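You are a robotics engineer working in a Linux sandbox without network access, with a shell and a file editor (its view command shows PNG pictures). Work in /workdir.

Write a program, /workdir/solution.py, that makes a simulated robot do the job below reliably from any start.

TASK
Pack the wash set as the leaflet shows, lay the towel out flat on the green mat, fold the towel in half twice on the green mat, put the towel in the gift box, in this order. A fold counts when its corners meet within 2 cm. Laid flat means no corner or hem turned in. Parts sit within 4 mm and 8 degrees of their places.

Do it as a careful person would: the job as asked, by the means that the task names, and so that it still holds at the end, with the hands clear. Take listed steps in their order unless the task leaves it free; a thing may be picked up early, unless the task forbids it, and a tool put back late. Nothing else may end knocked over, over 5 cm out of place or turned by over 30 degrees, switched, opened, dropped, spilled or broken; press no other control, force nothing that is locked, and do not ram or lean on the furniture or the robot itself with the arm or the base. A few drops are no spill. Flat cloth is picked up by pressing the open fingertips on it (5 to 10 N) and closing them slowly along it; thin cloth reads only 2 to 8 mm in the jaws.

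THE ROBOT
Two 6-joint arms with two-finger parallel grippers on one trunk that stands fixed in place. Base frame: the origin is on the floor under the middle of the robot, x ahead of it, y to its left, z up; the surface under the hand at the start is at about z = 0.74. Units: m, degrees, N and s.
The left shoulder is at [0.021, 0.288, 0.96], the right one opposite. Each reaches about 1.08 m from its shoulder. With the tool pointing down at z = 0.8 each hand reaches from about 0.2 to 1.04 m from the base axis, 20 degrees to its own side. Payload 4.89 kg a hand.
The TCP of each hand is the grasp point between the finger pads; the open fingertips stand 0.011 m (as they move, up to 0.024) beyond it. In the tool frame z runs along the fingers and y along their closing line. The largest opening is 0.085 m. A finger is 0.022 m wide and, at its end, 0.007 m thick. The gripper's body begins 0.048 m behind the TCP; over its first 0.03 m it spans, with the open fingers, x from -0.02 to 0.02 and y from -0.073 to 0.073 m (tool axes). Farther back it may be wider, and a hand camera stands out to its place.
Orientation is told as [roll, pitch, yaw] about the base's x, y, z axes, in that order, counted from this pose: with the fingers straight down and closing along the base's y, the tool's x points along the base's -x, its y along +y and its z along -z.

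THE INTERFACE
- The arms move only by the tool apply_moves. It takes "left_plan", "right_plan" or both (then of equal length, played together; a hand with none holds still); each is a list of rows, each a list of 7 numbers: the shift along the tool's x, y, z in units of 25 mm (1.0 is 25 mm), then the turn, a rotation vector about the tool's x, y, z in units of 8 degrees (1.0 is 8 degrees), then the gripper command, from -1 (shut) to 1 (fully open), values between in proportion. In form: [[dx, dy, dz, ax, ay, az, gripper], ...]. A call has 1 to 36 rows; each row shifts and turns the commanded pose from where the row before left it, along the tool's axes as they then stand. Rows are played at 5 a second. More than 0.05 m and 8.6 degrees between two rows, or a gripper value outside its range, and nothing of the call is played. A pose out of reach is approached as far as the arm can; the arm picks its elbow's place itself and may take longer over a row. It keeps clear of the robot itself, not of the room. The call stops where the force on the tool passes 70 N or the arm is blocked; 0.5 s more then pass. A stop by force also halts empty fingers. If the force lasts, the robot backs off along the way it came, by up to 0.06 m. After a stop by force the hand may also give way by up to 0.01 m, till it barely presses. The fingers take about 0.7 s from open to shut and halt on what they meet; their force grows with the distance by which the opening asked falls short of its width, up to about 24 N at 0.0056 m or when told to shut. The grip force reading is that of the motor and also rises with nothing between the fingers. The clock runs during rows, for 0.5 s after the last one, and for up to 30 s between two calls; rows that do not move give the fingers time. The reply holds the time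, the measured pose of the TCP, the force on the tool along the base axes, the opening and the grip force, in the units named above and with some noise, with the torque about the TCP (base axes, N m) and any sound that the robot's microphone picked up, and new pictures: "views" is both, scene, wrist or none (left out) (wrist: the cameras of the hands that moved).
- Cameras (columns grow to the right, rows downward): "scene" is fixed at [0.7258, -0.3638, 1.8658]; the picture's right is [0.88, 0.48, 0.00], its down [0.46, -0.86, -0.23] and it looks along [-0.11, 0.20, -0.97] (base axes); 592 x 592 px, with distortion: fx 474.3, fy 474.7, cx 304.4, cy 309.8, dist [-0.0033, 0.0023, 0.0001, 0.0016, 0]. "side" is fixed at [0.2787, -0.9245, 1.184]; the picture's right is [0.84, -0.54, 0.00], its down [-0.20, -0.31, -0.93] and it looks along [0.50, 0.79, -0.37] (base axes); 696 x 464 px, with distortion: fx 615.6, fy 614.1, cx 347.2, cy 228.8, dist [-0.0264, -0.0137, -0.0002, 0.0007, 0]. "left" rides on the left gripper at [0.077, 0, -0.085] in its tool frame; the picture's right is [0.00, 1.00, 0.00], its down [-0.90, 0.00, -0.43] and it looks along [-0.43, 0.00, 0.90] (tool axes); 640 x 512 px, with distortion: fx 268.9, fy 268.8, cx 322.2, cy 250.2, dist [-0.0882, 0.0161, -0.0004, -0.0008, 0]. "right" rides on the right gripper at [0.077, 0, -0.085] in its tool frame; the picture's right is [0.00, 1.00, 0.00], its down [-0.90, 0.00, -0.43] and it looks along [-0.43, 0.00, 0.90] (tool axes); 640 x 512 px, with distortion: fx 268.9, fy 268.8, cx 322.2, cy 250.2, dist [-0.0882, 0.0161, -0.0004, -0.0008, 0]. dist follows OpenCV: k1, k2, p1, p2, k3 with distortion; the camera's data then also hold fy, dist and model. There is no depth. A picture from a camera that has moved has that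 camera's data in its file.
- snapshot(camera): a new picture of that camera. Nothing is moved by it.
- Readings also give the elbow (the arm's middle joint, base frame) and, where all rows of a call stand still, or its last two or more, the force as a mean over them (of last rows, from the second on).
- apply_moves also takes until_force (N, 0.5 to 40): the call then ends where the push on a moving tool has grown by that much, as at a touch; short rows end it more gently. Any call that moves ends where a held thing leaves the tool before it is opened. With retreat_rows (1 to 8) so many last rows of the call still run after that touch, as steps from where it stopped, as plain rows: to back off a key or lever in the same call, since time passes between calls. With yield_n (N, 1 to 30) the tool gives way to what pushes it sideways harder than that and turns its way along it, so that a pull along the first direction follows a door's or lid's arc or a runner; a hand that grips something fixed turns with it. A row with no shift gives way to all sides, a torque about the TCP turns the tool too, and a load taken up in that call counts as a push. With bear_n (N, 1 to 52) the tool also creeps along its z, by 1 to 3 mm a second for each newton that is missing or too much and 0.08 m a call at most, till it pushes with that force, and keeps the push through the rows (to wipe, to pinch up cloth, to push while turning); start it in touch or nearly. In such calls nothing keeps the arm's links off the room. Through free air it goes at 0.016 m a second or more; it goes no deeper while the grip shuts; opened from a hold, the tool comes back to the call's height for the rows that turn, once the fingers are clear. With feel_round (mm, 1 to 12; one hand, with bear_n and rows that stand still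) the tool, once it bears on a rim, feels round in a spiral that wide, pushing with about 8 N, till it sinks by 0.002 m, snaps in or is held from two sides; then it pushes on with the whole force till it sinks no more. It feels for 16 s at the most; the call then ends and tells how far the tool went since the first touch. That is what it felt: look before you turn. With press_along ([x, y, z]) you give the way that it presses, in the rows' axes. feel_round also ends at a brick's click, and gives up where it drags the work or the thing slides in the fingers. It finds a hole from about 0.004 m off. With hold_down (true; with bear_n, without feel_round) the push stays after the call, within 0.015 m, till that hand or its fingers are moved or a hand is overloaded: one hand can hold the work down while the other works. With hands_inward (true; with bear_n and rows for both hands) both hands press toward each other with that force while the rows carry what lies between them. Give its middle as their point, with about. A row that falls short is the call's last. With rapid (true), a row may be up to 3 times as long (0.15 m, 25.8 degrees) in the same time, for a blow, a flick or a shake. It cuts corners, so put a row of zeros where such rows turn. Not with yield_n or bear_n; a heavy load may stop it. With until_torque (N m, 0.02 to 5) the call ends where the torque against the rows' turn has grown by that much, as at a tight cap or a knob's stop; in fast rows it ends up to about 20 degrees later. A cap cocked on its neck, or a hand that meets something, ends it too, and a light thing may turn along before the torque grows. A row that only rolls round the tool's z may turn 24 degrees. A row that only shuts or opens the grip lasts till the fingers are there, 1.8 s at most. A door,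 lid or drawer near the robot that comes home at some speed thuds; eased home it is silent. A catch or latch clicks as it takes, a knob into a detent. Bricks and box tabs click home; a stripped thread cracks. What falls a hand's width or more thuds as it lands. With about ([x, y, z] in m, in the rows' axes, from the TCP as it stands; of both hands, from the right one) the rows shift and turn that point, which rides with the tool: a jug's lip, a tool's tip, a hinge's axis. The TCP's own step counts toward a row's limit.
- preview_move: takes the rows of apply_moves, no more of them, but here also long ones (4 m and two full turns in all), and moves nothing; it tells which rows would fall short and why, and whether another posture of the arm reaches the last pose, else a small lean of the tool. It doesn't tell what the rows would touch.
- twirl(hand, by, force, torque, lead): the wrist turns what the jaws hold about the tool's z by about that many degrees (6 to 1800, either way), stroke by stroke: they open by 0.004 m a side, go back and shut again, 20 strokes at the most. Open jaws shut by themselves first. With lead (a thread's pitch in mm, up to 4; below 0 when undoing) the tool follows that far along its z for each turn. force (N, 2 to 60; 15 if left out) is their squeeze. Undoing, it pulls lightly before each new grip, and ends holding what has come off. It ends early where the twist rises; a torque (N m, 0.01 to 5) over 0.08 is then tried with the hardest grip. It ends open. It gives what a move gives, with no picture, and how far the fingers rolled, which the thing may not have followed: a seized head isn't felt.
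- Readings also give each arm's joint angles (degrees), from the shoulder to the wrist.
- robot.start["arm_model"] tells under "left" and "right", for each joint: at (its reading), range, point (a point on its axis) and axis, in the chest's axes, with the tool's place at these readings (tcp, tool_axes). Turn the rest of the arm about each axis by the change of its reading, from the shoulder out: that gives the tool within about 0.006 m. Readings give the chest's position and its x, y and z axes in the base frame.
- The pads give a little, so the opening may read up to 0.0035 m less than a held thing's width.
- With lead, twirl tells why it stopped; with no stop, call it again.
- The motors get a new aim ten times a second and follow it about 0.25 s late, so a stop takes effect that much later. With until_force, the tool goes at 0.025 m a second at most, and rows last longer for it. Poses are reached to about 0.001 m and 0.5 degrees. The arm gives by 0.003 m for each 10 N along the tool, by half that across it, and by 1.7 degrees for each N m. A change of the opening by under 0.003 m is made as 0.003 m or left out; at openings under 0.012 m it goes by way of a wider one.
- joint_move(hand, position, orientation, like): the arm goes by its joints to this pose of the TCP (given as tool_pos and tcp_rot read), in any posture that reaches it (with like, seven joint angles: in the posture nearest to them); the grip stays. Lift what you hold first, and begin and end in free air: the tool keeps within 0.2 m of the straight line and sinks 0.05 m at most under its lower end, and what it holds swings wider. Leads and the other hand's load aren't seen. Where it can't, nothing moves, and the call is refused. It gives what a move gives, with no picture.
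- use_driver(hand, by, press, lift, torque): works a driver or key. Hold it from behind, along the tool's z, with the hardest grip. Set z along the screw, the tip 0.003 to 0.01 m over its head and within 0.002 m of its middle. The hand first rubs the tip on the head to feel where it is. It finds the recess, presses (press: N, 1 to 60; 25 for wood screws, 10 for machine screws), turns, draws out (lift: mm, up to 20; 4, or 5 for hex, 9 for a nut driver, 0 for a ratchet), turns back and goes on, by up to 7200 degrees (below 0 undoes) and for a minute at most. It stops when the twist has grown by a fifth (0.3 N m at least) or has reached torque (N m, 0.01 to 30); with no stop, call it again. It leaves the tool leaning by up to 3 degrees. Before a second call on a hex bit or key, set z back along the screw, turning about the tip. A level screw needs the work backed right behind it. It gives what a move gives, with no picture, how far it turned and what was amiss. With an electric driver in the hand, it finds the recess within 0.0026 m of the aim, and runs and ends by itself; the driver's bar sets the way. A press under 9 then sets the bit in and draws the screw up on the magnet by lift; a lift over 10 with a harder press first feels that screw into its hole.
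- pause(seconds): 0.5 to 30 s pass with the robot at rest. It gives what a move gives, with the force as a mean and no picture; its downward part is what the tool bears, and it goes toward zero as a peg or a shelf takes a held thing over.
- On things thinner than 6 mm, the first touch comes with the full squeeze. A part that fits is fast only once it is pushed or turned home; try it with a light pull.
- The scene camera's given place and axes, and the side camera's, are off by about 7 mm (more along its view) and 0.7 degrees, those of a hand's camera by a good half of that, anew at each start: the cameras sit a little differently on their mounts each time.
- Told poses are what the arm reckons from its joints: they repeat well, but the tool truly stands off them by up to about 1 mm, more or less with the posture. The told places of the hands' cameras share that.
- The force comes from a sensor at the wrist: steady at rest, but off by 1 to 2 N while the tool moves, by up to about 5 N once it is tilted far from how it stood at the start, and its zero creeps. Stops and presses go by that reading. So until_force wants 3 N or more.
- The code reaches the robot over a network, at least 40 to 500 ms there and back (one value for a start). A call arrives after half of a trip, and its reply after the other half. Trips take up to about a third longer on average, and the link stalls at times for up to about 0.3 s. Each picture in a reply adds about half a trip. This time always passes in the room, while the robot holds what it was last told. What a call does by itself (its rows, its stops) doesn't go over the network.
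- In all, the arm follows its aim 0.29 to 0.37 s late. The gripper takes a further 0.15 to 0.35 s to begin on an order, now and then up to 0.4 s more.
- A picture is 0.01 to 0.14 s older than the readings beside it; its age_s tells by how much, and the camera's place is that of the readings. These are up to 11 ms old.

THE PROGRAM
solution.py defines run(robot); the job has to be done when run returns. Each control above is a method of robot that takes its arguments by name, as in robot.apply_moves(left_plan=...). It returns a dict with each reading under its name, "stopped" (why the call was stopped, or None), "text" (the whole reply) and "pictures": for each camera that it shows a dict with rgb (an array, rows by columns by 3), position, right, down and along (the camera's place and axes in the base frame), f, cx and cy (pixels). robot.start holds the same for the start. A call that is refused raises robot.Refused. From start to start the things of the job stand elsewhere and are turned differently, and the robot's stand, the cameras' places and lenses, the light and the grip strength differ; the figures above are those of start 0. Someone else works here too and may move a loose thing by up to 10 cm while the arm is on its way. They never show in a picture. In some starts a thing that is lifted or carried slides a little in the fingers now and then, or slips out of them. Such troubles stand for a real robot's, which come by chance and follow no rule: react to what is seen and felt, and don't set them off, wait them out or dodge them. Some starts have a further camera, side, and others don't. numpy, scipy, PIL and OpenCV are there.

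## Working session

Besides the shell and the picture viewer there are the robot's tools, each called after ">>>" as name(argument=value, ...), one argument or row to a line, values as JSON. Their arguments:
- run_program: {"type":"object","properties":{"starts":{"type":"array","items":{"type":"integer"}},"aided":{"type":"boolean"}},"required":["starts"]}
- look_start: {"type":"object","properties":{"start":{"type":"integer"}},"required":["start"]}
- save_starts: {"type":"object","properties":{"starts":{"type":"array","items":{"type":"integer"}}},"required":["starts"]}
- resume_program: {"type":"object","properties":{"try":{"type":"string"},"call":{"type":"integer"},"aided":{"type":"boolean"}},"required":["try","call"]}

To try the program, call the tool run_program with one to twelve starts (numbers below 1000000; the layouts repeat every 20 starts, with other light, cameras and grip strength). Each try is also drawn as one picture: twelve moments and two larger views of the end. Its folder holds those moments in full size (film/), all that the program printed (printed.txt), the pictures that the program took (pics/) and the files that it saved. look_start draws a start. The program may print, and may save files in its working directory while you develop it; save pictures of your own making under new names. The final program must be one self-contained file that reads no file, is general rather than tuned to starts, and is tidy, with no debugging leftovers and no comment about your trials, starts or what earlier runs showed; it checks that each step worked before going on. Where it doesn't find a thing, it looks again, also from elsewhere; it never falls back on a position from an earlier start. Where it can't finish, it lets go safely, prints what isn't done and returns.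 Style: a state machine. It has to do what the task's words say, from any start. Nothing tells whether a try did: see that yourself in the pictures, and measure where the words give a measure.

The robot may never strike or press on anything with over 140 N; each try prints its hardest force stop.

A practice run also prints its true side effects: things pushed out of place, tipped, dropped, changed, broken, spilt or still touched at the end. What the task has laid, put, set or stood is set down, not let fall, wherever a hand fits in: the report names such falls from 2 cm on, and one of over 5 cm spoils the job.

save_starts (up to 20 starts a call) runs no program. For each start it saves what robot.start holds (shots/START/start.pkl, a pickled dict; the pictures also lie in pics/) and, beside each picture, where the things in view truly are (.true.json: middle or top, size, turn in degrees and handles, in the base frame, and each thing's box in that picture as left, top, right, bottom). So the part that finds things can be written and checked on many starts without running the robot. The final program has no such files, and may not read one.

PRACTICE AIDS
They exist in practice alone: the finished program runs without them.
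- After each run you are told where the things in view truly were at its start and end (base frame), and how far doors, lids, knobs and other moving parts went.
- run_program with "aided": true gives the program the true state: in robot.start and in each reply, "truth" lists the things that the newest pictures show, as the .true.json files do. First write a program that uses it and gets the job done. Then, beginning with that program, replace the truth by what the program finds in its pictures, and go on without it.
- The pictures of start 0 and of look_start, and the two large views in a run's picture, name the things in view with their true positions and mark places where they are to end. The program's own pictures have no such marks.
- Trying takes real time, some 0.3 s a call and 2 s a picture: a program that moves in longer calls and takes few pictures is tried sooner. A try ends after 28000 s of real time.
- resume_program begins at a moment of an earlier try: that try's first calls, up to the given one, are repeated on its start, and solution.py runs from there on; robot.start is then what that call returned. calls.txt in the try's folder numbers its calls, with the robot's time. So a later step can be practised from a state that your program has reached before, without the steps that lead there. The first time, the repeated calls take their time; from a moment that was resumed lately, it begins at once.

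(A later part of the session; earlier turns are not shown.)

```bash
cd /workdir; cat src/e_cloth.py; cat dev/mk.py dev/dbg.py dev/full.py dev/tow.py dev/cyc.py dev/v6.py
```

```text
# ---------------------------------------------------------------- seeing the towel

TOWEL = 0.30
LAYER = 0.006
TABLE_EDGE = -0.22        # the table's near edge, counted from the mat's middle


class Outline:
    """The towel's outline from above: points 2 mm apart, anticlockwise."""

    def __init__(self, points):
        points = gaussian_filter1d(points, 1.5, axis=0, mode='wrap')
        area = cv2.contourArea(points.astype(np.float32), True)
        ring = np.vstack([points, points[:1]])[::1 if area > 0 else -1]
        run = np.concatenate([[0], np.cumsum(np.linalg.norm(np.diff(ring, axis=0), axis=1))])
        self.points = np.stack([np.interp(np.arange(0, run[-1], 0.002), run, column) for column in ring.T], axis=1)
        self.area = abs(area)
        moments = cv2.moments(self.points.astype(np.float32) * 1000)
        self.middle = np.array([moments['m10'], moments['m01']]) / moments['m00'] / 1000

    def vertices(self, span=7):
        """Index and turning angle of each outward corner."""
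        before = self.points - np.roll(self.points, span, axis=0)
        after = np.roll(before, -span, axis=0)
        angle = wrap(np.degrees(np.arctan2(*after.T[::-1]) - np.arctan2(*before.T[::-1])))
        peaks = (angle > 25) & (angle >= maximum_filter1d(angle, 2 * span + 1, mode='wrap'))
        return [(i, angle[i]) for i in np.flatnonzero(peaks)]

    def inward(self, i, span=15):
        """The direction that halves the corner at this index."""
        legs = self.points[[i - span, (i + span) % len(self.points)]] - self.points[i]
        return unit(unit(legs[0]) + unit(legs[1]))

    def near_hem(self):
        """Right and left end of the best straight stretch that faces the robot, or None."""
        best = (0.06, None)
        for (i, _), (k, _) in itertools.permutations(self.vertices(), 2):
            stretch = np.roll(self.points, -i, axis=0)[:(k - i) % len(self.points) + 1]
            left, right = stretch[0], stretch[-1]
            length, skew = np.linalg.norm(left - right), abs(wrap(heading(left - right) - 90))
            bow = abs((stretch - right) @ left_of(unit(left - right))).max()
            score = length - 4 * max(bow - 0.007, 0) - skew / 400
            if 0.17 < length < 1.05 * TOWEL and skew < 55 and score > best[0]:
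                best = (score, (right, left))
        return best[1]

    def edge(self, point, inward):
        """Where a finger that comes along `inward` toward this point meets the cloth."""
        offsets = self.points - point
        lane = (abs(offsets @ left_of(inward)) < 0.01) & (np.linalg.norm(offsets, axis=1) < 0.06)
        return point + inward * (offsets[lane] @ inward).min(initial=0.06)

    def corners(self):
        """Near right, far right, far left and near left corner, taking the shape for a rectangle."""
        yaw = wrap(cv2.minAreaRect(self.points.astype(np.float32) * 1000)[2], 90)
        return np.array([self.points[(self.points @ direction(yaw + angle)).argmax()] for angle in (-135, -45, 45, 135)])

    def sides(self):
        """Lengths of the right, far, left and near side."""
        corners = self.corners()
        return np.linalg.norm(np.roll(corners, -1, axis=0) - corners, axis=1)

    def folds(self):
        """0, 1 or 2 for the shape of a flat, a halved or a quartered towel; None for any other."""
        sides = self.sides() / TOWEL
        if self.area < 0.9 * (sides[0] + sides[2]) * (sides[1] + sides[3]) / 4 * TOWEL ** 2:
            return None
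        whole, half = sides > 0.943, (sides > 0.4) & (sides < 0.57)
        if whole.all() and self.area > 0.94 * TOWEL ** 2:
            return 0
        if half[::2].all() and whole[1::2].all():
            return 1
        return 2 if half.all() else None

    def crease(self, ahead):
        """Pose of the middle of the far or else the left side, facing outward, and the length behind it."""
        first, second, third, fourth = np.roll(self.corners(), 0 if ahead else -1, axis=0)
        way = (second + third - first - fourth) / 2
        return np.array([*(second + third) / 2, heading(unit(way) - left_of(unit(third - second)))]), np.linalg.norm(way)

    def depth(self, point):
        """How far inside the outline a point lies."""
        return cv2.pointPolygonTest(self.points.astype(np.float32), tuple(point), True)

    def agrees(self, view, point, z):
        """Whether this view shows the cloth round a point where the outline has it."""
        grid = grid_round(point, (0.036, 0.036), 0.002)
        depth = np.apply_along_axis(self.depth, -1, grid)
        telling = (abs(depth) > 0.008) & view.shows(view.project(at_height(grid, z)))
        return (telling & ((depth > 0) != cloth_mask(view, grid, z))).sum() <= 0.1 * telling.sum()


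def cloth_mask(view, grid, z):
    """Which points of a level grid are yellower than the table."""
    rgb = view.plan(cv2.GaussianBlur(view.rgb.astype(np.float32), (0, 0), 0.6), grid, z)
    red, blue = np.moveaxis(chroma(rgb), -1, 0)
    warm = (red > -0.02) & (rgb[..., 0] > 40) & (view.plan(view.hidden, grid, z) == 0)
    yellow = -red - blue
    wood = np.percentile(yellow[warm], 20) if warm.any() else 0.0
    return warm & (yellow > min(wood + 0.25, 0.55))


def find_towel(view, mat, z, box):
    """The outline of the largest yellow patch on the table, taken to lie at height z, or None."""
    view.hide(body_of(ITEMS['soap'], seat(box, 'soap')), 2)
    grid = to_base(mat, grid_round((0.055, 0.03), (0.27, 0.54), 0.001))
    mask = cloth_mask(view, grid, z).astype(np.uint8)
    disc = cv2.getStructuringElement(cv2.MORPH_ELLIPSE, (5, 5))
    mask = cv2.morphologyEx(cv2.morphologyEx(mask, cv2.MORPH_OPEN, disc), cv2.MORPH_CLOSE, disc)
    contours, _ = cv2.findContours(mask, cv2.RETR_EXTERNAL, cv2.CHAIN_APPROX_NONE)
    largest = max(contours, key=cv2.contourArea, default=None)
    if largest is None or cv2.contourArea(largest) < 8000:
        return None
    return Outline(grid[largest[:, 0, 1], largest[:, 0, 0]])


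import sys,glob
fs=sorted(glob.glob('/workdir/src/[%s]_*.py'%sys.argv[1]))+['/workdir/dev/'+f for f in sys.argv[2:]]
open('/workdir/solution.py','w').write(''.join(open(f).read() for f in fs))
import time as _time, pickle as _pickle
_LOG=open('log.txt','w'); _T0=_time.time(); _print=print
def log(*a):
    _LOG.write(' '.join(str(np.round(x,4).tolist()) if isinstance(x,(np.ndarray,float)) else str(x) for x in a)+'\n'); _LOG.flush()
def print(*a):
    log('PRINT',*a); _print(*a)
_play=Arms.play
def _play2(s,plans,**o):
    import sys
    f=sys._getframe(1)
    while f.f_code.co_name in ('move','go','grip','shift','rise'): f=f.f_back
    r=_play(s,plans,**o); L=s.reading
    log(f"  [{f.f_code.co_name}] t={L['t']:.1f}/{_time.time()-_T0:.0f}",*[f"{h[0]} p={L[h+'_tool_pos']} r={L[h+'_tcp_rot']} F={L[h+'_force']} gap={L[h+'_finger_gap']} gf={L[h+'_grip_force']}" for h in plans],(L['stopped'] or '')[:170])
    _TXT.write(L['text']+'\n=====\n'); _TXT.flush()
    return r
_TXT=open('texts.txt','w')
Arms.play=_play2
_look=Arms.look; _N=[0]; TRUTH={}; _META=[]
class _Spy:
    def __init__(s,r): s.r=r; s.start=r.start
    def __getattr__(s,k): return getattr(s.r,k)
    def snapshot(s,camera):
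        rep=s.r.snapshot(camera=camera); T=rep.get('truth',[]); T=T['things'] if isinstance(T,dict) else T
        for t in T: TRUTH[t['name']+('_top' if 'top' in t else '')]=t
        if 'towel' in [t['name'] for t in T] and TAG[0].startswith('T'): log('   towel',TRUTH['towel']['own_corners'],TRUTH['towel']['lies_open'])
        return rep
def _look2(s,camera):
    v=_look(s,camera); _N[0]+=1
    _META.append(dict(tag=TAG[0],camera=camera,mount=s.mount.get(camera,np.zeros(6)),truth=dict(TRUTH),reading={k:v for k,v in s.reading.items() if k not in('pictures','text','truth','arm_model')}))
    _pickle.dump(_META,open('meta.pkl','wb'))
    log('  look',_N[0],camera,TAG[0])
    return v
Arms.look=_look2
def _fmt(r):
    if isinstance(r,tuple): return '('+','.join(_fmt(x) for x in r)+')'
    if isinstance(r,np.ndarray):
        if r.shape==(3,3): return 'R'+str(np.round(rotation_vector(r),1).tolist())
        return str(np.round(r,4).tolist()) if r.size<13 else f'arr{r.shape}'
    if isinstance(r,(float,np.floating)): return f'{r:.3f}'
    return str(r)[:150]
def spy(owner,name):
    f=owner[name] if isinstance(owner,dict) else getattr(owner,name)
    def g(*a,**k):
        r=f(*a,**k); log('   ',name,_fmt(r)); return r
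    if isinstance(owner,dict): owner[name]=g
    else: setattr(owner,name,g)
TAG=['']
TN={'mug':'tooth mug','shampoo':'shampoo bottle','shower gel':'shower gel bottle','toothpaste':'toothpaste tube','toothbrush':'travel toothbrush','soap':'guest soap','floss':'floss pack'}
for _n in ('fit_mark','search_mark','plan_grasp'): spy(globals(),_n)
spy(Finder,'standing'); spy(Outline,'agrees'); spy(Outline,'folds'); spy(Packer,'track_box')
_rf=Finder.refine
def _rf2(s,pose,reach):
    r=_rf(s,pose,reach)
    if TAG[0].split()[0] in('approach','check_seat'): log('    refine',s.item.bands[0][2],(r[0][0]-pose[0])*1000,r[1])
    return r
Finder.refine=_rf2
_fi=fit_item
def fit_item(*a,**k):
    r=_fi(*a,**k)
    if TAG[0].startswith('carry'): log('    held',np.round(r[0][0]*1000,1),np.round(rotation_vector(r[0][1]),1),r[1])
    return r
_ft=find_towel
def find_towel(*a):
    o=_ft(*a)
    if o: log('    outline',round(o.area/0.09,3),o.sides(),o.corners())
    return o
_pn=Job.pinch
def _pn2(s,holds,*a):
    r=_pn(s,holds,*a); log('    PINCH',r,[s.arms.gap(h) for h in holds]); return r
Job.pinch=_pn2
def run(robot):
    j=Job(_Spy(robot)); state=j.find_box; seq=[]; last=''
    if 'variant' in globals(): P.update(variant()); log('PARAM',P)
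    try:
        if 'begin' in globals(): state=begin(j,robot)
        while state:
            n=state.__name__
            if n!='judge_towel': last=n
            TAG[0]='T'+last if len(j.packed)==7 or j.mat is not None else n+' '+str(j.name)
            log('STATE',n,j.name); seq.append(n); state=state()
    except (Failed,robot.Refused) as e: j.give_up(e)
    from collections import Counter
    usual=dict(find_box=1,calibrate=1,survey=1,choose_item=8,approach=7,take=7,carry=7,insert=7,set_down=7,check_seat=7)
    print(' '.join(f'{k}*{v}' for k,v in Counter(seq).items() if v!=usual.get(k,1) and k!='judge_towel'))
def begin(j,robot):
    state=j.find_box
    while state.__name__!='survey': TAG[0]=state.__name__; state=state()
    j.packed=list(ITEMS)
    return j.after_packing
_cp=Job.check_packet; _CY=[0]
def check_packet(s):
    r=_cp(s)
    if s.boxed and _CY[0]<CYCLES-1:
        _CY[0]+=1; s.boxed=False; s.tries={}; P.update(variant()); log('PARAM',P); return s.judge_towel
    return r
Job.check_packet=check_packet
_rng=np.random.default_rng(int(_time.time()*1e6)%2**31)
c=lambda *a:a[_rng.integers(len(a))]
CYCLES=2
def variant(): return dict(lead2=-.009,grip2=c(.045,.065),run=c(.095,.11),fw=c(.026,.036),ff=c(2,4.5))
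_so=Job.stroke_out
def _so2(s,ends,outward,layers):
    if layers>1:
        t=TAG[0]; TAG[0]=t+':pre'
        for h in ends: s.arms.look(h)
        TAG[0]=t
    _so(s,ends,outward,layers)
Job.stroke_out=_so2
_fe=Job.fetch
def fetch(s):
    r=_fe(s); P['fw']+=.008; return r
Job.fetch=fetch
```

```bash
cd /workdir; cat src/g_towel.py
```

```text
# ---------------------------------------------------------------- the job: the towel

PINCH = 0.045             # opening at which a hem is pinched, and so the length that it rolls up
CLEAR = 0.002             # room between the fingertips and cloth that they pass over
LEAD = 0.043              # how far a pinched hem reaches beyond the fingertips once it is stroked out
ARC = ((0.06, 0.3), (0.25, 0.8), (0.5, 1.0), (0.72, 0.7), (0.88, 0.25), (1.0, 0.0))   # shares of way and height
OVERHANG = 0.024          # how far the folded towel's open edge is slid over the table's edge
P = dict(arc2=0.06, grip2=0.065, lead2=-0.010, over=0.023, run=0.1, rel=0.777, rt=45, press=5, fw=0.035, ff=4)


def poised(hand, xy, z, R, width=0.0, axis=None):
    """A target with the fingertips over xy, their lowest corner at height z.

    The hand leans away from the shoulder, if need be about a given axis, as far as its reach demands.
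    """
    across = at_height(-left_of(unit(np.asarray(xy) - (0.06, 0.42 * SIDE[hand]))), 0.0)
    axis = across if axis is None else axis * np.copysign(1, axis @ across)
    for lean in range(0, 51, 2):
        Q = turn(axis, lean) @ R
        drop = 0.011 * abs(Q[2, 0]) + (width / 2 + 0.007) * abs(Q[2, 1])
        p = tcp_for(at_height(xy, z + drop), Q, width)
        if within_reach(hand, p, Q, 0.797):
            break
    return p, Q, width


def scooping(place, x, z, tilt, width):
    """A target that leans along the x of a pose on the table, with the lower fingertip at (x, 0, z)."""
    R = turn(UP, place[2]) @ turn((0, -1, 0), tilt) @ tool(-90)
    gap = max(width, 0.012)
    return tcp_for(at_height(to_base(place, (x, 0)), z) + R[:, 1] * gap / 2, R, gap), R, width


def jaws_along(inward, yaw):
    """The yaw, near the given one, at which the jaws close along this direction."""
    return yaw + wrap(heading(inward) - 90 - yaw, 180)


@dataclass
class Hold:
    """A place on the cloth's edge and the way in which a hand takes it."""
    point: np.ndarray
    inward: np.ndarray
    yaw: float


class Job(Packer):
    """Spreads, folds and packs the towel once the wash set is in the box."""

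    def __init__(self, robot):
        super().__init__(robot)
        self.mat = self.towel = None
        self.crease = self.length = self.overhang = None
        self.lay_aim = np.array([-0.012, -0.002])
        self.flat = self.turned = self.boxed = self.doubted = False
        self.folded = self.spreads = 0

    def after_packing(self):
        self.arms.rise('right', 0.95)
        return self.find_mat

    def find_mat(self):
        """Looks at the mat from several sides, to learn both its place and the left camera's."""
        arms = self.arms
        count = self.attempt('find the mat', 4)
        spot = to_base(self.box, (-0.1 - 0.05 * (count % 2), 0.4 + 0.06 * count))
        arms.move(step(left=poised('left', spot, 1.04, tool(), OPEN), right=PARKED['right']))
        views = [arms.look('left')]
        rough, score = search_mark(views[0], MAT, spot + (0.05, 0), (0.36, 0.4))
        if score < 0.4:
            return self.find_mat
        for x, y, z, yaw in ((-0.1, -0.06, 0.93, 50), (-0.04, 0.06, 0.95, -60), (-0.03, 0.22, 1.02, 0)):
            arms.go('left', poised('left', to_base(rough, (x, y)), z, tool(yaw), OPEN))
            views.append(arms.look('left'))
        self.mat, mount, share = fit_mark(views, MAT, rough, (0.014, 0.008, 0.005, 0.003), calibrate=True)
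        if share < 0.5:
            return self.find_mat
        arms.mount['left'] = mount
        return self.judge_towel

    def look_at_towel(self, ahead):
        """Takes the towel's outline from above; looks from elsewhere if it isn't in the picture's middle."""
        arms = self.arms
        waiting = (at_height(to_base(self.mat, (-0.24, -0.36)), 1.0), tool(45), OPEN)
        aside = 0.05 - 0.04 * self.folded if self.towel else 0.26
        for other in (0.25, 0.0, 0.4, -0.1, 0.1, 0.0):
            lookout = poised('left', to_base(self.mat, (ahead, aside)), 1.04, tool(), OPEN)
            arms.move(step(left=lookout, right=waiting, speed=0.24))
            self.towel = find_towel(arms.look('left'), self.mat, self.cloth_top(), self.box)
            if self.towel:
                other = max(to_local(self.mat, self.towel.middle)[1], -0.1)
                if abs(other - aside) < 0.16:
                    return
            aside = other
        raise Failed('could not find the towel')

    def cloth_top(self):
        return MAT_TOP + LAYER * (2 ** self.folded - 0.5)

    def ground(self, xy):
        return MAT_TOP if within(to_local(self.mat, xy), (0, 0), MAT_HALF) else TABLE

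    def judge_towel(self):
        """Checks what the last step has made of the towel and chooses the next by its shape."""
        self.look_at_towel(-0.01 - 0.025 * self.folded)
        folds, local = self.towel.folds(), to_local(self.mat, self.towel.points)
        if within(to_local(self.box, self.towel.points), (0, 0), BOX_HALF - 0.02).any():
            return self.fetch
        if (local[:, 0] < TABLE_EDGE + 0.009).sum() > 25:
            return self.draw_back
        if folds == 0 and (abs(local) < MAT_HALF).all():
            self.flat, self.folded, self.spreads = True, 0, 0
            return self.fold_first
        if folds and folds <= self.folded:
            self.folded = folds
            if folds == 2:
                self.crease, self.length = self.towel.crease(self.turned)
                return self.slide_out
            return self.draw_near if local[:, 0].max() > 0.06 else self.fold_second
        self.flat, self.folded = False, 0
        if folds == 0:
            self.lay_aim = np.clip(self.lay_aim - 0.3 * to_local(self.mat, self.towel.middle), -0.02, 0.02)
        hem = self.towel.near_hem()
        if hem is not None and to_local(self.mat, hem[0])[1] < 0.0 and (self.spreads < 2 or folds == 0):
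            return self.spread
        return self.drag

    def pinch(self, holds):
        """Presses one finger on the cloth and lets the other sweep its edge up against it."""
        arms, layers = self.arms, 2 ** self.folded
        above, near = {}, {}
        for hand, hold in holds.items():
            inward = at_height(hold.inward, 0.0)
            rise = 0.003 * layers + self.ground(hold.point + hold.inward * PINCH) - self.ground(hold.point)
            R = turn(np.cross(inward, UP), math.degrees(rise / PINCH)) @ tool(hold.yaw)
            middle = hold.point + hold.inward * (PINCH / 2 - 0.002)
            near[hand] = poised(hand, middle, MAT_TOP + 0.002 + 0.0035 * layers, R, PINCH, inward)
            above[hand] = poised(hand, middle, MAT_TOP + 0.07, R, PINCH, inward)
        arms.move(step(**above, speed=0.24))
        self.doubted = not self.doubted and not all(self.towel.agrees(arms.look(hand), hold.point, self.cloth_top())
                                                    for hand, hold in holds.items())
        if self.doubted:
            return False
        arms.move(step(**near, speed=0.1))
        return self.gather(holds)

    def gather(self, hands, press=7):
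        """Shuts the jaws slowly while they press on the cloth; lifts them off if they got none."""
        arms = self.arms
        for _ in range(4):
            count = round(max(arms.gap(hand) for hand in hands) / 0.005) + 1
            plans = {}
            for hand in hands:
                widths = np.linspace(arms.gap(hand), min(arms.gap(hand), 0.013 * 2 ** (self.folded / 2)), count)
                plans[hand] = ([[0, 0, 0, 0, 0, 0, grip_command(widths[0])]] * 4
                               + [[0.004 * (-1) ** i, 0, 0, 0, 0, 0, grip_command(w)] for i, w in enumerate(widths[1:])]
                               + [[0, 0, 0, 0, 0, 0, -1]] * 3)
                arms.opening[hand] = 0.0
            if arms.play(plans, bear_n=press):
                break
        if self.has_cloth(hands):
            return True
        self.let_go(hands)
        return False

    def has_cloth(self, hands):
        return all(0.002 < self.arms.gap(hand) < 0.026 for hand in hands)

    def tips(self, hand):
        p, R = self.arms.pose(hand)
        return (p + R[:, 2] * tip_reach(self.arms.gap(hand)))[:2]

    def convey(self, *legs):
        """Moves with cloth in the jaws; False as soon as a hand has lost it."""
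        hands = [hand for hand in HANDS if legs[0][hand]]
        self.arms.move(*legs)
        return not self.arms.reading['stopped'] and self.has_cloth(hands)

    def let_go(self, hands):
        arms = self.arms
        opened = {hand: (arms.aim[hand][0] + 0.001 * UP, None, PINCH) for hand in hands}
        arms.move(step(**opened), step(**opened, rows=3),
                  step(**{hand: (arms.aim[hand][0] + 0.07 * UP, None, None) for hand in hands}, speed=0.1))

    def stroke_out(self, ends, outward, layers):
        """Opens the jaws on a hem that is rolled back over the cloth, and strokes it out flat."""
        z, width = MAT_TOP + layers * LAYER + CLEAR, 0.024 * layers ** 0.3

        def leg(way, lift, **pace):
            return step(**{hand: poised(hand, xy + way * outward, z + lift, tool(yaw), width)
                           for hand, (xy, yaw) in ends.items()}, **pace)
        way = 0.048 + width / 2
        self.arms.move(leg(0, 0), leg(0, 0, rows=3), leg(way / 2, 0, speed=0.05), leg(way, 0, speed=0.05),
                       leg(way - 0.01, 0.06, speed=0.12))

    def drag(self):
        """Pulls the heap open over the mat by its rightmost corner; lifts it first if that way is too short."""
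        count = self.attempt('pull the towel open', 12)
        towel = self.towel
        corners = towel.vertices() or [(towel.points[:, 1].argmin(), 0)]
        corners.sort(key=lambda corner: towel.points[corner[0], 1] - min(corner[1], 90) / 900)
        corners = [corner for corner in corners if corner[1] > 55] if count > 1 and max(c[1] for c in corners) > 55 else corners
        i, _ = corners[max(count - 1, 0) % len(corners)]
        inward = towel.inward(i)
        hold = Hold(towel.points[i] + 0.002 * inward, inward, jaws_along(inward, 0))
        if self.pinch({'left': hold}):
            start = self.tips('left')
            path = [(start - 0.02 * inward, 0.765, hold.yaw)]
            route = [(0.07, 0.0, 0.765, 0), (-0.035, -0.115, 0.76, -35), (-0.05, -0.13, 0.75, -35)]
            self.spreads = 0
            if to_local(self.mat, start)[1] < 0.0 or count > 1:
                path = [(start, 0.9, hold.yaw)]
                route = [(0.04, 0.15, 1.13, 0), (0.07, 0.28, 1.13, 0), (0.07, 0.17, 0.92, 0)] + route
            path += [(to_base(self.mat, (x, y)), z, yaw) for x, y, z, yaw in route]
            self.arms.go('left', *[poised('left', xy, z, tool(yaw)) for xy, z, yaw in path], speed=0.15)
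            self.let_go(['left'])
        return self.judge_towel

    def near_holds(self, right, left):
        """Holds for both hands at the ends of a hem that faces the robot."""
        along = unit(left - right)
        inward = -left_of(along)
        return {hand: Hold(self.towel.edge(end - SIDE[hand] * 0.015 * along, inward), inward,
                           jaws_along(inward, -90 * SIDE[hand])) for hand, end in (('right', right), ('left', left))}

    def spread(self):
        """Lets the towel hang by a hem and draws it flat over the table's edge."""
        self.attempt('lay the towel flat', 12)
        holds = self.near_holds(*self.towel.near_hem())
        if not self.pinch(holds):
            return self.judge_towel
        self.spreads += 1
        start = {hand: self.tips(hand) for hand in HANDS}
        span = np.linalg.norm(start['left'] - start['right'])
        right = self.lay_aim[1] - TOWEL / 2 + 0.017
        last = self.lay_aim[0] + TOWEL / 2 - LEAD

        def ends(x):
            return {hand: (to_base(self.mat, (x, right + span * (hand == 'left'))), self.mat[2] - 90 * SIDE[hand])
                    for hand in HANDS}

        def leg(x, z, **pace):
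            return step(**{hand: poised(hand, xy, z, tool(yaw)) for hand, (xy, yaw) in ends(x).items()}, **pace)
        lift = step(**{hand: poised(hand, start[hand], 0.8, tool(holds[hand].yaw)) for hand in HANDS}, speed=0.12)
        landing = (leg(last - 0.03, 0.757, speed=0.12), leg(last, MAT_TOP + LAYER + CLEAR, speed=0.08))
        if not self.convey(lift, leg(-0.16, 0.98), leg(TABLE_EDGE - 0.07, 1.0), leg(TABLE_EDGE - 0.06, 0.88, speed=0.15),
                           leg(TABLE_EDGE + 0.02, 0.81, speed=0.15), leg(-0.05, 0.775, speed=0.15), *landing):
            self.arms.move(*landing)
        self.stroke_out(ends(last), direction(self.mat[2]), 1)
        return self.judge_towel

    def fold_over(self, holds, goals, outward, height):
        """Carries the pinched edge in an arc to the opposite edge and strokes it out there.

        If a hand loses the cloth on the way, the edge is laid back where it was.
        """
        layers = 2 ** (self.folded + 1)
        start = {hand: self.tips(hand) for hand in holds}
        yaws = {hand: jaws_along(outward, hold.yaw) for hand, hold in holds.items()}

        def leg(share, rise):
            return step(**{hand: poised(hand, start[hand] + share * (goals[hand] - start[hand]),
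                                        MAT_TOP + layers * LAYER + CLEAR + rise * height,
                                        tool(hold.yaw + share * (yaws[hand] - hold.yaw)))
                           for hand, hold in holds.items()}, speed=0.12)
        carried = self.convey(*[leg(*station) for station in ARC[:4]])
        if carried and layers == 2:
            # The thicker the pinch, the more hem is rolled up in it.
            goals = {hand: xy - outward * np.clip(5 * (self.arms.gap(hand) - 0.0048), -0.009, 0.009)
                     for hand, xy in goals.items()}
        if carried and self.convey(*[leg(*station) for station in ARC[4:]]):
            self.stroke_out({hand: (goals[hand], yaws[hand]) for hand in holds}, outward, layers)
            self.folded += 1
        else:
            self.arms.move(leg(0.25, 0.6), leg(0, 0))
            self.stroke_out({hand: (start[hand], hold.yaw) for hand, hold in holds.items()}, -outward, layers // 2)

    def fold_first(self):
        """Folds the near hem onto the far one with both hands."""
        self.attempt('fold the towel', 6)
        near_right, far_right, far_left, near_left = self.towel.corners()
        holds = self.near_holds(near_right, near_left)
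        if self.pinch(holds):
            along = unit(far_left - far_right)
            outward = -left_of(along)
            half = np.linalg.norm(self.tips('left') - self.tips('right')) / 2
            goals = {hand: (far_left + far_right) / 2 + (SIDE[hand] * half - 0.004) * along
                     - (LEAD + 0.005 * (hand == 'left')) * outward for hand in HANDS}
            self.fold_over(holds, goals, outward, 0.08)
        return self.judge_towel

    def draw_near(self):
        """Slides the halved towel toward the robot with both hands, so that they can work on it upright."""
        self.attempt('slide the towel nearer', 5)
        arms = self.arms
        near_right, _, _, near_left = self.towel.corners()
        along = unit(near_left - near_right)
        spots = {hand: (near_right + near_left) / 2 + 0.1 * SIDE[hand] * along - 0.035 * left_of(along) for hand in HANDS}
        arms.move(*[step(**{hand: poised(hand, spots[hand], z, tool()) for hand in HANDS}, speed=speed)
                    for z, speed in ((0.82, 0.24), (MAT_TOP + 2 * LAYER + CLEAR, 0.1))])
        rest, plans = [0, 0, 0, 0, 0, 0, -1], {}
        for hand in HANDS:
            way = at_height(to_base(self.mat, (-0.115, 0.1 * SIDE[hand])) - spots[hand], 0.0) @ arms.aim[hand][1]
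            plans[hand] = [rest] * 5 + [[*(way / 12 / 0.025), 0, 0, 0, -1]] * 12 + [rest]
        arms.play(plans, bear_n=3.5)
        arms.move(step(**{hand: (arms.aim[hand][0] + 0.07 * UP, None, None) for hand in HANDS}, speed=0.12))
        return self.judge_towel

    def fold_second(self):
        """Folds the left end onto the right one with the left hand."""
        self.attempt('fold the towel again', 5)
        near_right, far_right, far_left, near_left = self.towel.corners()
        outward = unit(far_right + near_right - far_left - near_left)
        point = self.towel.edge(far_left + P['grip2'] * unit(near_left - far_left), outward)
        holds = {'left': Hold(point, outward, jaws_along(outward, 0))}
        self.turned = False
        if self.pinch(holds):
            opposite = self.towel.edge(far_right + (P['grip2'] - 0.003) * unit(near_right - far_right), -outward)
            self.fold_over(holds, {'left': opposite - (0.057 + P['lead2']) * outward}, outward, P['arc2'])
        return self.judge_towel

    def slide(self, goal, spin=0.0):
        """Presses the open left hand on the towel's middle and slides that to the goal, turning it on the way."""
        arms, middle, width = self.arms, self.towel.middle, 0.075
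        yaw = self.mat[2] - spin
        arms.go('left', poised('left', middle, 0.82, tool(yaw), width), speed=0.24)
        arms.go('left', poised('left', middle, MAT_TOP + 4 * LAYER + CLEAR, tool(yaw), width), speed=0.08)
        rest = (None, None, None)
        arms.move(step(left=rest, rows=5),
                  step(left=(at_height(goal, arms.aim['left'][0][2]), tool(self.mat[2]), None), speed=0.05,
                       rows=round(abs(spin) / 6.5) + 1), step(left=rest), bear_n=P['press'])
        arms.shift('left', 0.06 * UP, speed=0.1)

    def draw_back(self):
        """Slides a towel that hangs over the table's edge back onto the mat."""
        self.attempt('get the towel back on the mat', 5)
        self.slide(self.towel.middle + 0.09 * direction(self.mat[2]))
        return self.judge_towel

    def slide_out(self):
        """Turns the folded towel's open edge to the robot and slides it a little over the table's edge."""
        self.attempt('slide the towel to the edge of the table', 8)
        goal = np.array([*to_base(self.mat, (TABLE_EDGE - P['over'] + self.length, -0.07)), self.mat[2]])
        self.slide(to_base(goal, to_local(self.crease, self.towel.middle)), 1.04 * wrap(goal[2] - self.crease[2]))
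        self.turned = True
        return self.check_overhang

    def check_overhang(self):
        self.look_at_towel(-0.11)
        width = self.towel.sides()[1]
        self.crease, on_table = self.towel.crease(self.turned)
        if not (0.4 < width / TOWEL < 0.57 and self.towel.area > 0.88 * width * on_table):
            return self.judge_towel
        self.overhang = TABLE_EDGE - to_local(self.mat, to_base(self.crease, (-self.length, 0)))[0]
        if abs(self.overhang - P['over']) > 0.009 or abs(wrap(self.crease[2] - self.mat[2])) > 10:
            return self.slide_out
        return self.take_packet

    def take_packet(self):
        """Takes the overhanging edge by its faces, with one finger from below, and lifts the towel."""
        arms = self.arms
        count = self.attempt('take the folded towel', 5)
        edge = np.array([*to_base(self.crease, (self.overhang - self.length - 0.006, 0)), self.crease[2]])
        below = scooping(edge, -0.04, 0.711, 48 - count, OPEN)
        arms.move(step(left=PARKED['left'], right=scooping(edge, -0.04, 0.85, 45, OPEN), speed=0.24))
        arms.go('right', below, speed=0.15)
        if np.linalg.norm(arms.pose('right')[0] - below[0]) < 0.004:
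            arms.go('right', scooping(edge, 0, 0.711, 48 - count, OPEN), speed=0.025, until_force=6)
            arms.move(step(right=scooping(edge, 0, MAT_TOP + CLEAR, 40, OPEN), speed=0.03),
                      *[step(right=scooping(edge, 0, MAT_TOP + CLEAR, 40, width), rows=4)
                        for width in (0.06, 0.035, 0.012, 0.0)])
            lift = [step(right=scooping(edge, x, z, tilt, 0.0), speed=0.1)
                    for x, z, tilt in ((0.015, 0.785, 40), (0.05, 0.83, P['rt']), (0.095, 0.875, P['rt']), (0.105, 0.935, P['rt']))]
            if self.has_cloth(['right']) and self.convey(*lift):
                return self.lay_packet
            arms.grip('right', OPEN)
        arms.shift('right', -0.03 * arms.aim['right'][1][:, 2], 0.14 * UP, speed=0.1)
        return self.check_overhang

    def lay_packet(self):
        """Checks where the box is and lays the packet on its floor, creased edge first."""
        arms = self.arms
        count, before = self.attempt('reach the gift box with the towel', 10), self.box
        bed = np.array([*to_base(self.box, (self.overhang + 0.006 - self.length / 2, 0.063)), self.box[2]])

        def leg(x, z, width=0.0, **pace):
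            return step(right=scooping(bed, x, z, P['rt'], width), **pace)
        if not self.convey(leg(0.03, 0.935 + 0.03 * (count % 2), speed=0.12), leg(0.03, 0.935 + 0.03 * (count % 2))):
            return self.judge_towel
        hanging = arms.pose('right')[0] + list(itertools.product((-0.03, 0.04), (-0.08, 0.08), (0.01, -0.15)))
        seen = self.track_box(arms.look('right'), [hanging])
        if np.linalg.norm(self.box[:2] - before[:2]) > 0.008 or not seen and count < 2:
            return self.lay_packet
        self.convey(*[leg(x * P['run'] / 0.1, z, speed=0.08)
                      for x, z in ((0.1, 0.93), (0.1, 0.873), (0.068, 0.828), (0.031, 0.792), (0, P['rel']))])
        arms.move(leg(0, P['rel'], 0.05, rows=5), leg(0, P['rel'], 0.05, rows=3), leg(-0.035, P['rel'] + 0.035, 0.05, speed=0.04),
                  leg(-0.045, 0.87, 0.05, speed=0.12))
        return self.check_packet

    def check_packet(self):
        arms = self.arms
        for x in (-0.01, -0.06, 0.03):
            arms.go('right', poised('right', to_base(self.box, (x, 0.07)), 0.98, tool(), OPEN))
            towel = find_towel(arms.look('right'), self.mat, self.cloth_top(), self.box)
            if towel and towel.folds() == 2 and within(to_local(self.box, towel.points), (0, 0), BOX_HALF).all():
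                self.boxed = True
                return self.withdraw
        return self.judge_towel

    def fetch(self):
        """Lifts a towel that lies badly in the box, or over its rim, back onto the mat."""
        arms = self.arms
        self.attempt('get the towel neatly into the box', 5)
        self.flat, self.folded = False, 0
        spots = to_base(self.box, np.vstack([grid_round(centre, half, 0.01).reshape(-1, 2) for centre, half in
                                             (((0, 0.08), (0.05, 0.05)), ((0, 0.29), (0.1, 0.08)))]))
        spot = max(spots, key=self.towel.depth)
        R = tool(self.box[2] - 90)
        arms.move(step(left=PARKED['left']), step(right=poised('right', spot, 0.92, R, P['fw'])),
                  step(right=poised('right', spot, 0.82, R, P['fw']), speed=0.1))
        arms.go('right', poised('right', spot, MAT_TOP, R, P['fw']), speed=0.025, until_force=3)
        if self.gather(['right'], P['ff']):
            path = [(spot, 1.1)] + [(to_base(self.mat, (x, y)), z) for x, y, z in
                                    ((0, -0.08, 1.1), (0, -0.08, 0.95), (-0.04, 0.06, 0.775))]
            arms.go('right', *[poised('right', xy, z, R) for xy, z in path], speed=0.15)
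            self.let_go(['right'])
        arms.rise('right', 0.95)
        return self.judge_towel

    def withdraw(self):
        for hand in HANDS:
            self.arms.rise(hand, 0.95)
        self.arms.move(step(**PARKED))

    def give_up(self, reason):
        """Sets down whatever a hand holds, clears the hands away and tells what is left to do."""
        arms = self.arms
        left = [f'pack the {name}' for name in ITEMS if name not in self.packed]
        left += [what for what, done in (('lay the towel flat', self.flat), ('fold the towel twice', self.folded == 2),
                                         ('put the towel in the gift box', self.boxed)) if not done]
        print(f'Stopped: {reason}. Not done: {", ".join(left) or "clear the hands away"}.')
        try:
            for hand in HANDS:
                if 0.002 < arms.gap(hand) and arms.opening[hand] < arms.gap(hand) - 0.002:
                    arms.go(hand, (at_height(arms.aim[hand][0], TABLE + 0.035), None, None), speed=0.025, until_force=4)
                    arms.grip(hand, min(arms.gap(hand) + 0.02, OPEN))
            self.withdraw()
        except arms.robot.Refused as refusal:
            print(f'The hands could not be cleared away: {refusal}')


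def run(robot):
    job = Job(robot)
    state = job.find_box
    try:
        while state:
            state = state()
    except (Failed, robot.Refused) as reason:
        job.give_up(reason)
    else:
        print('The wash set and the folded towel are in the gift box.')
```

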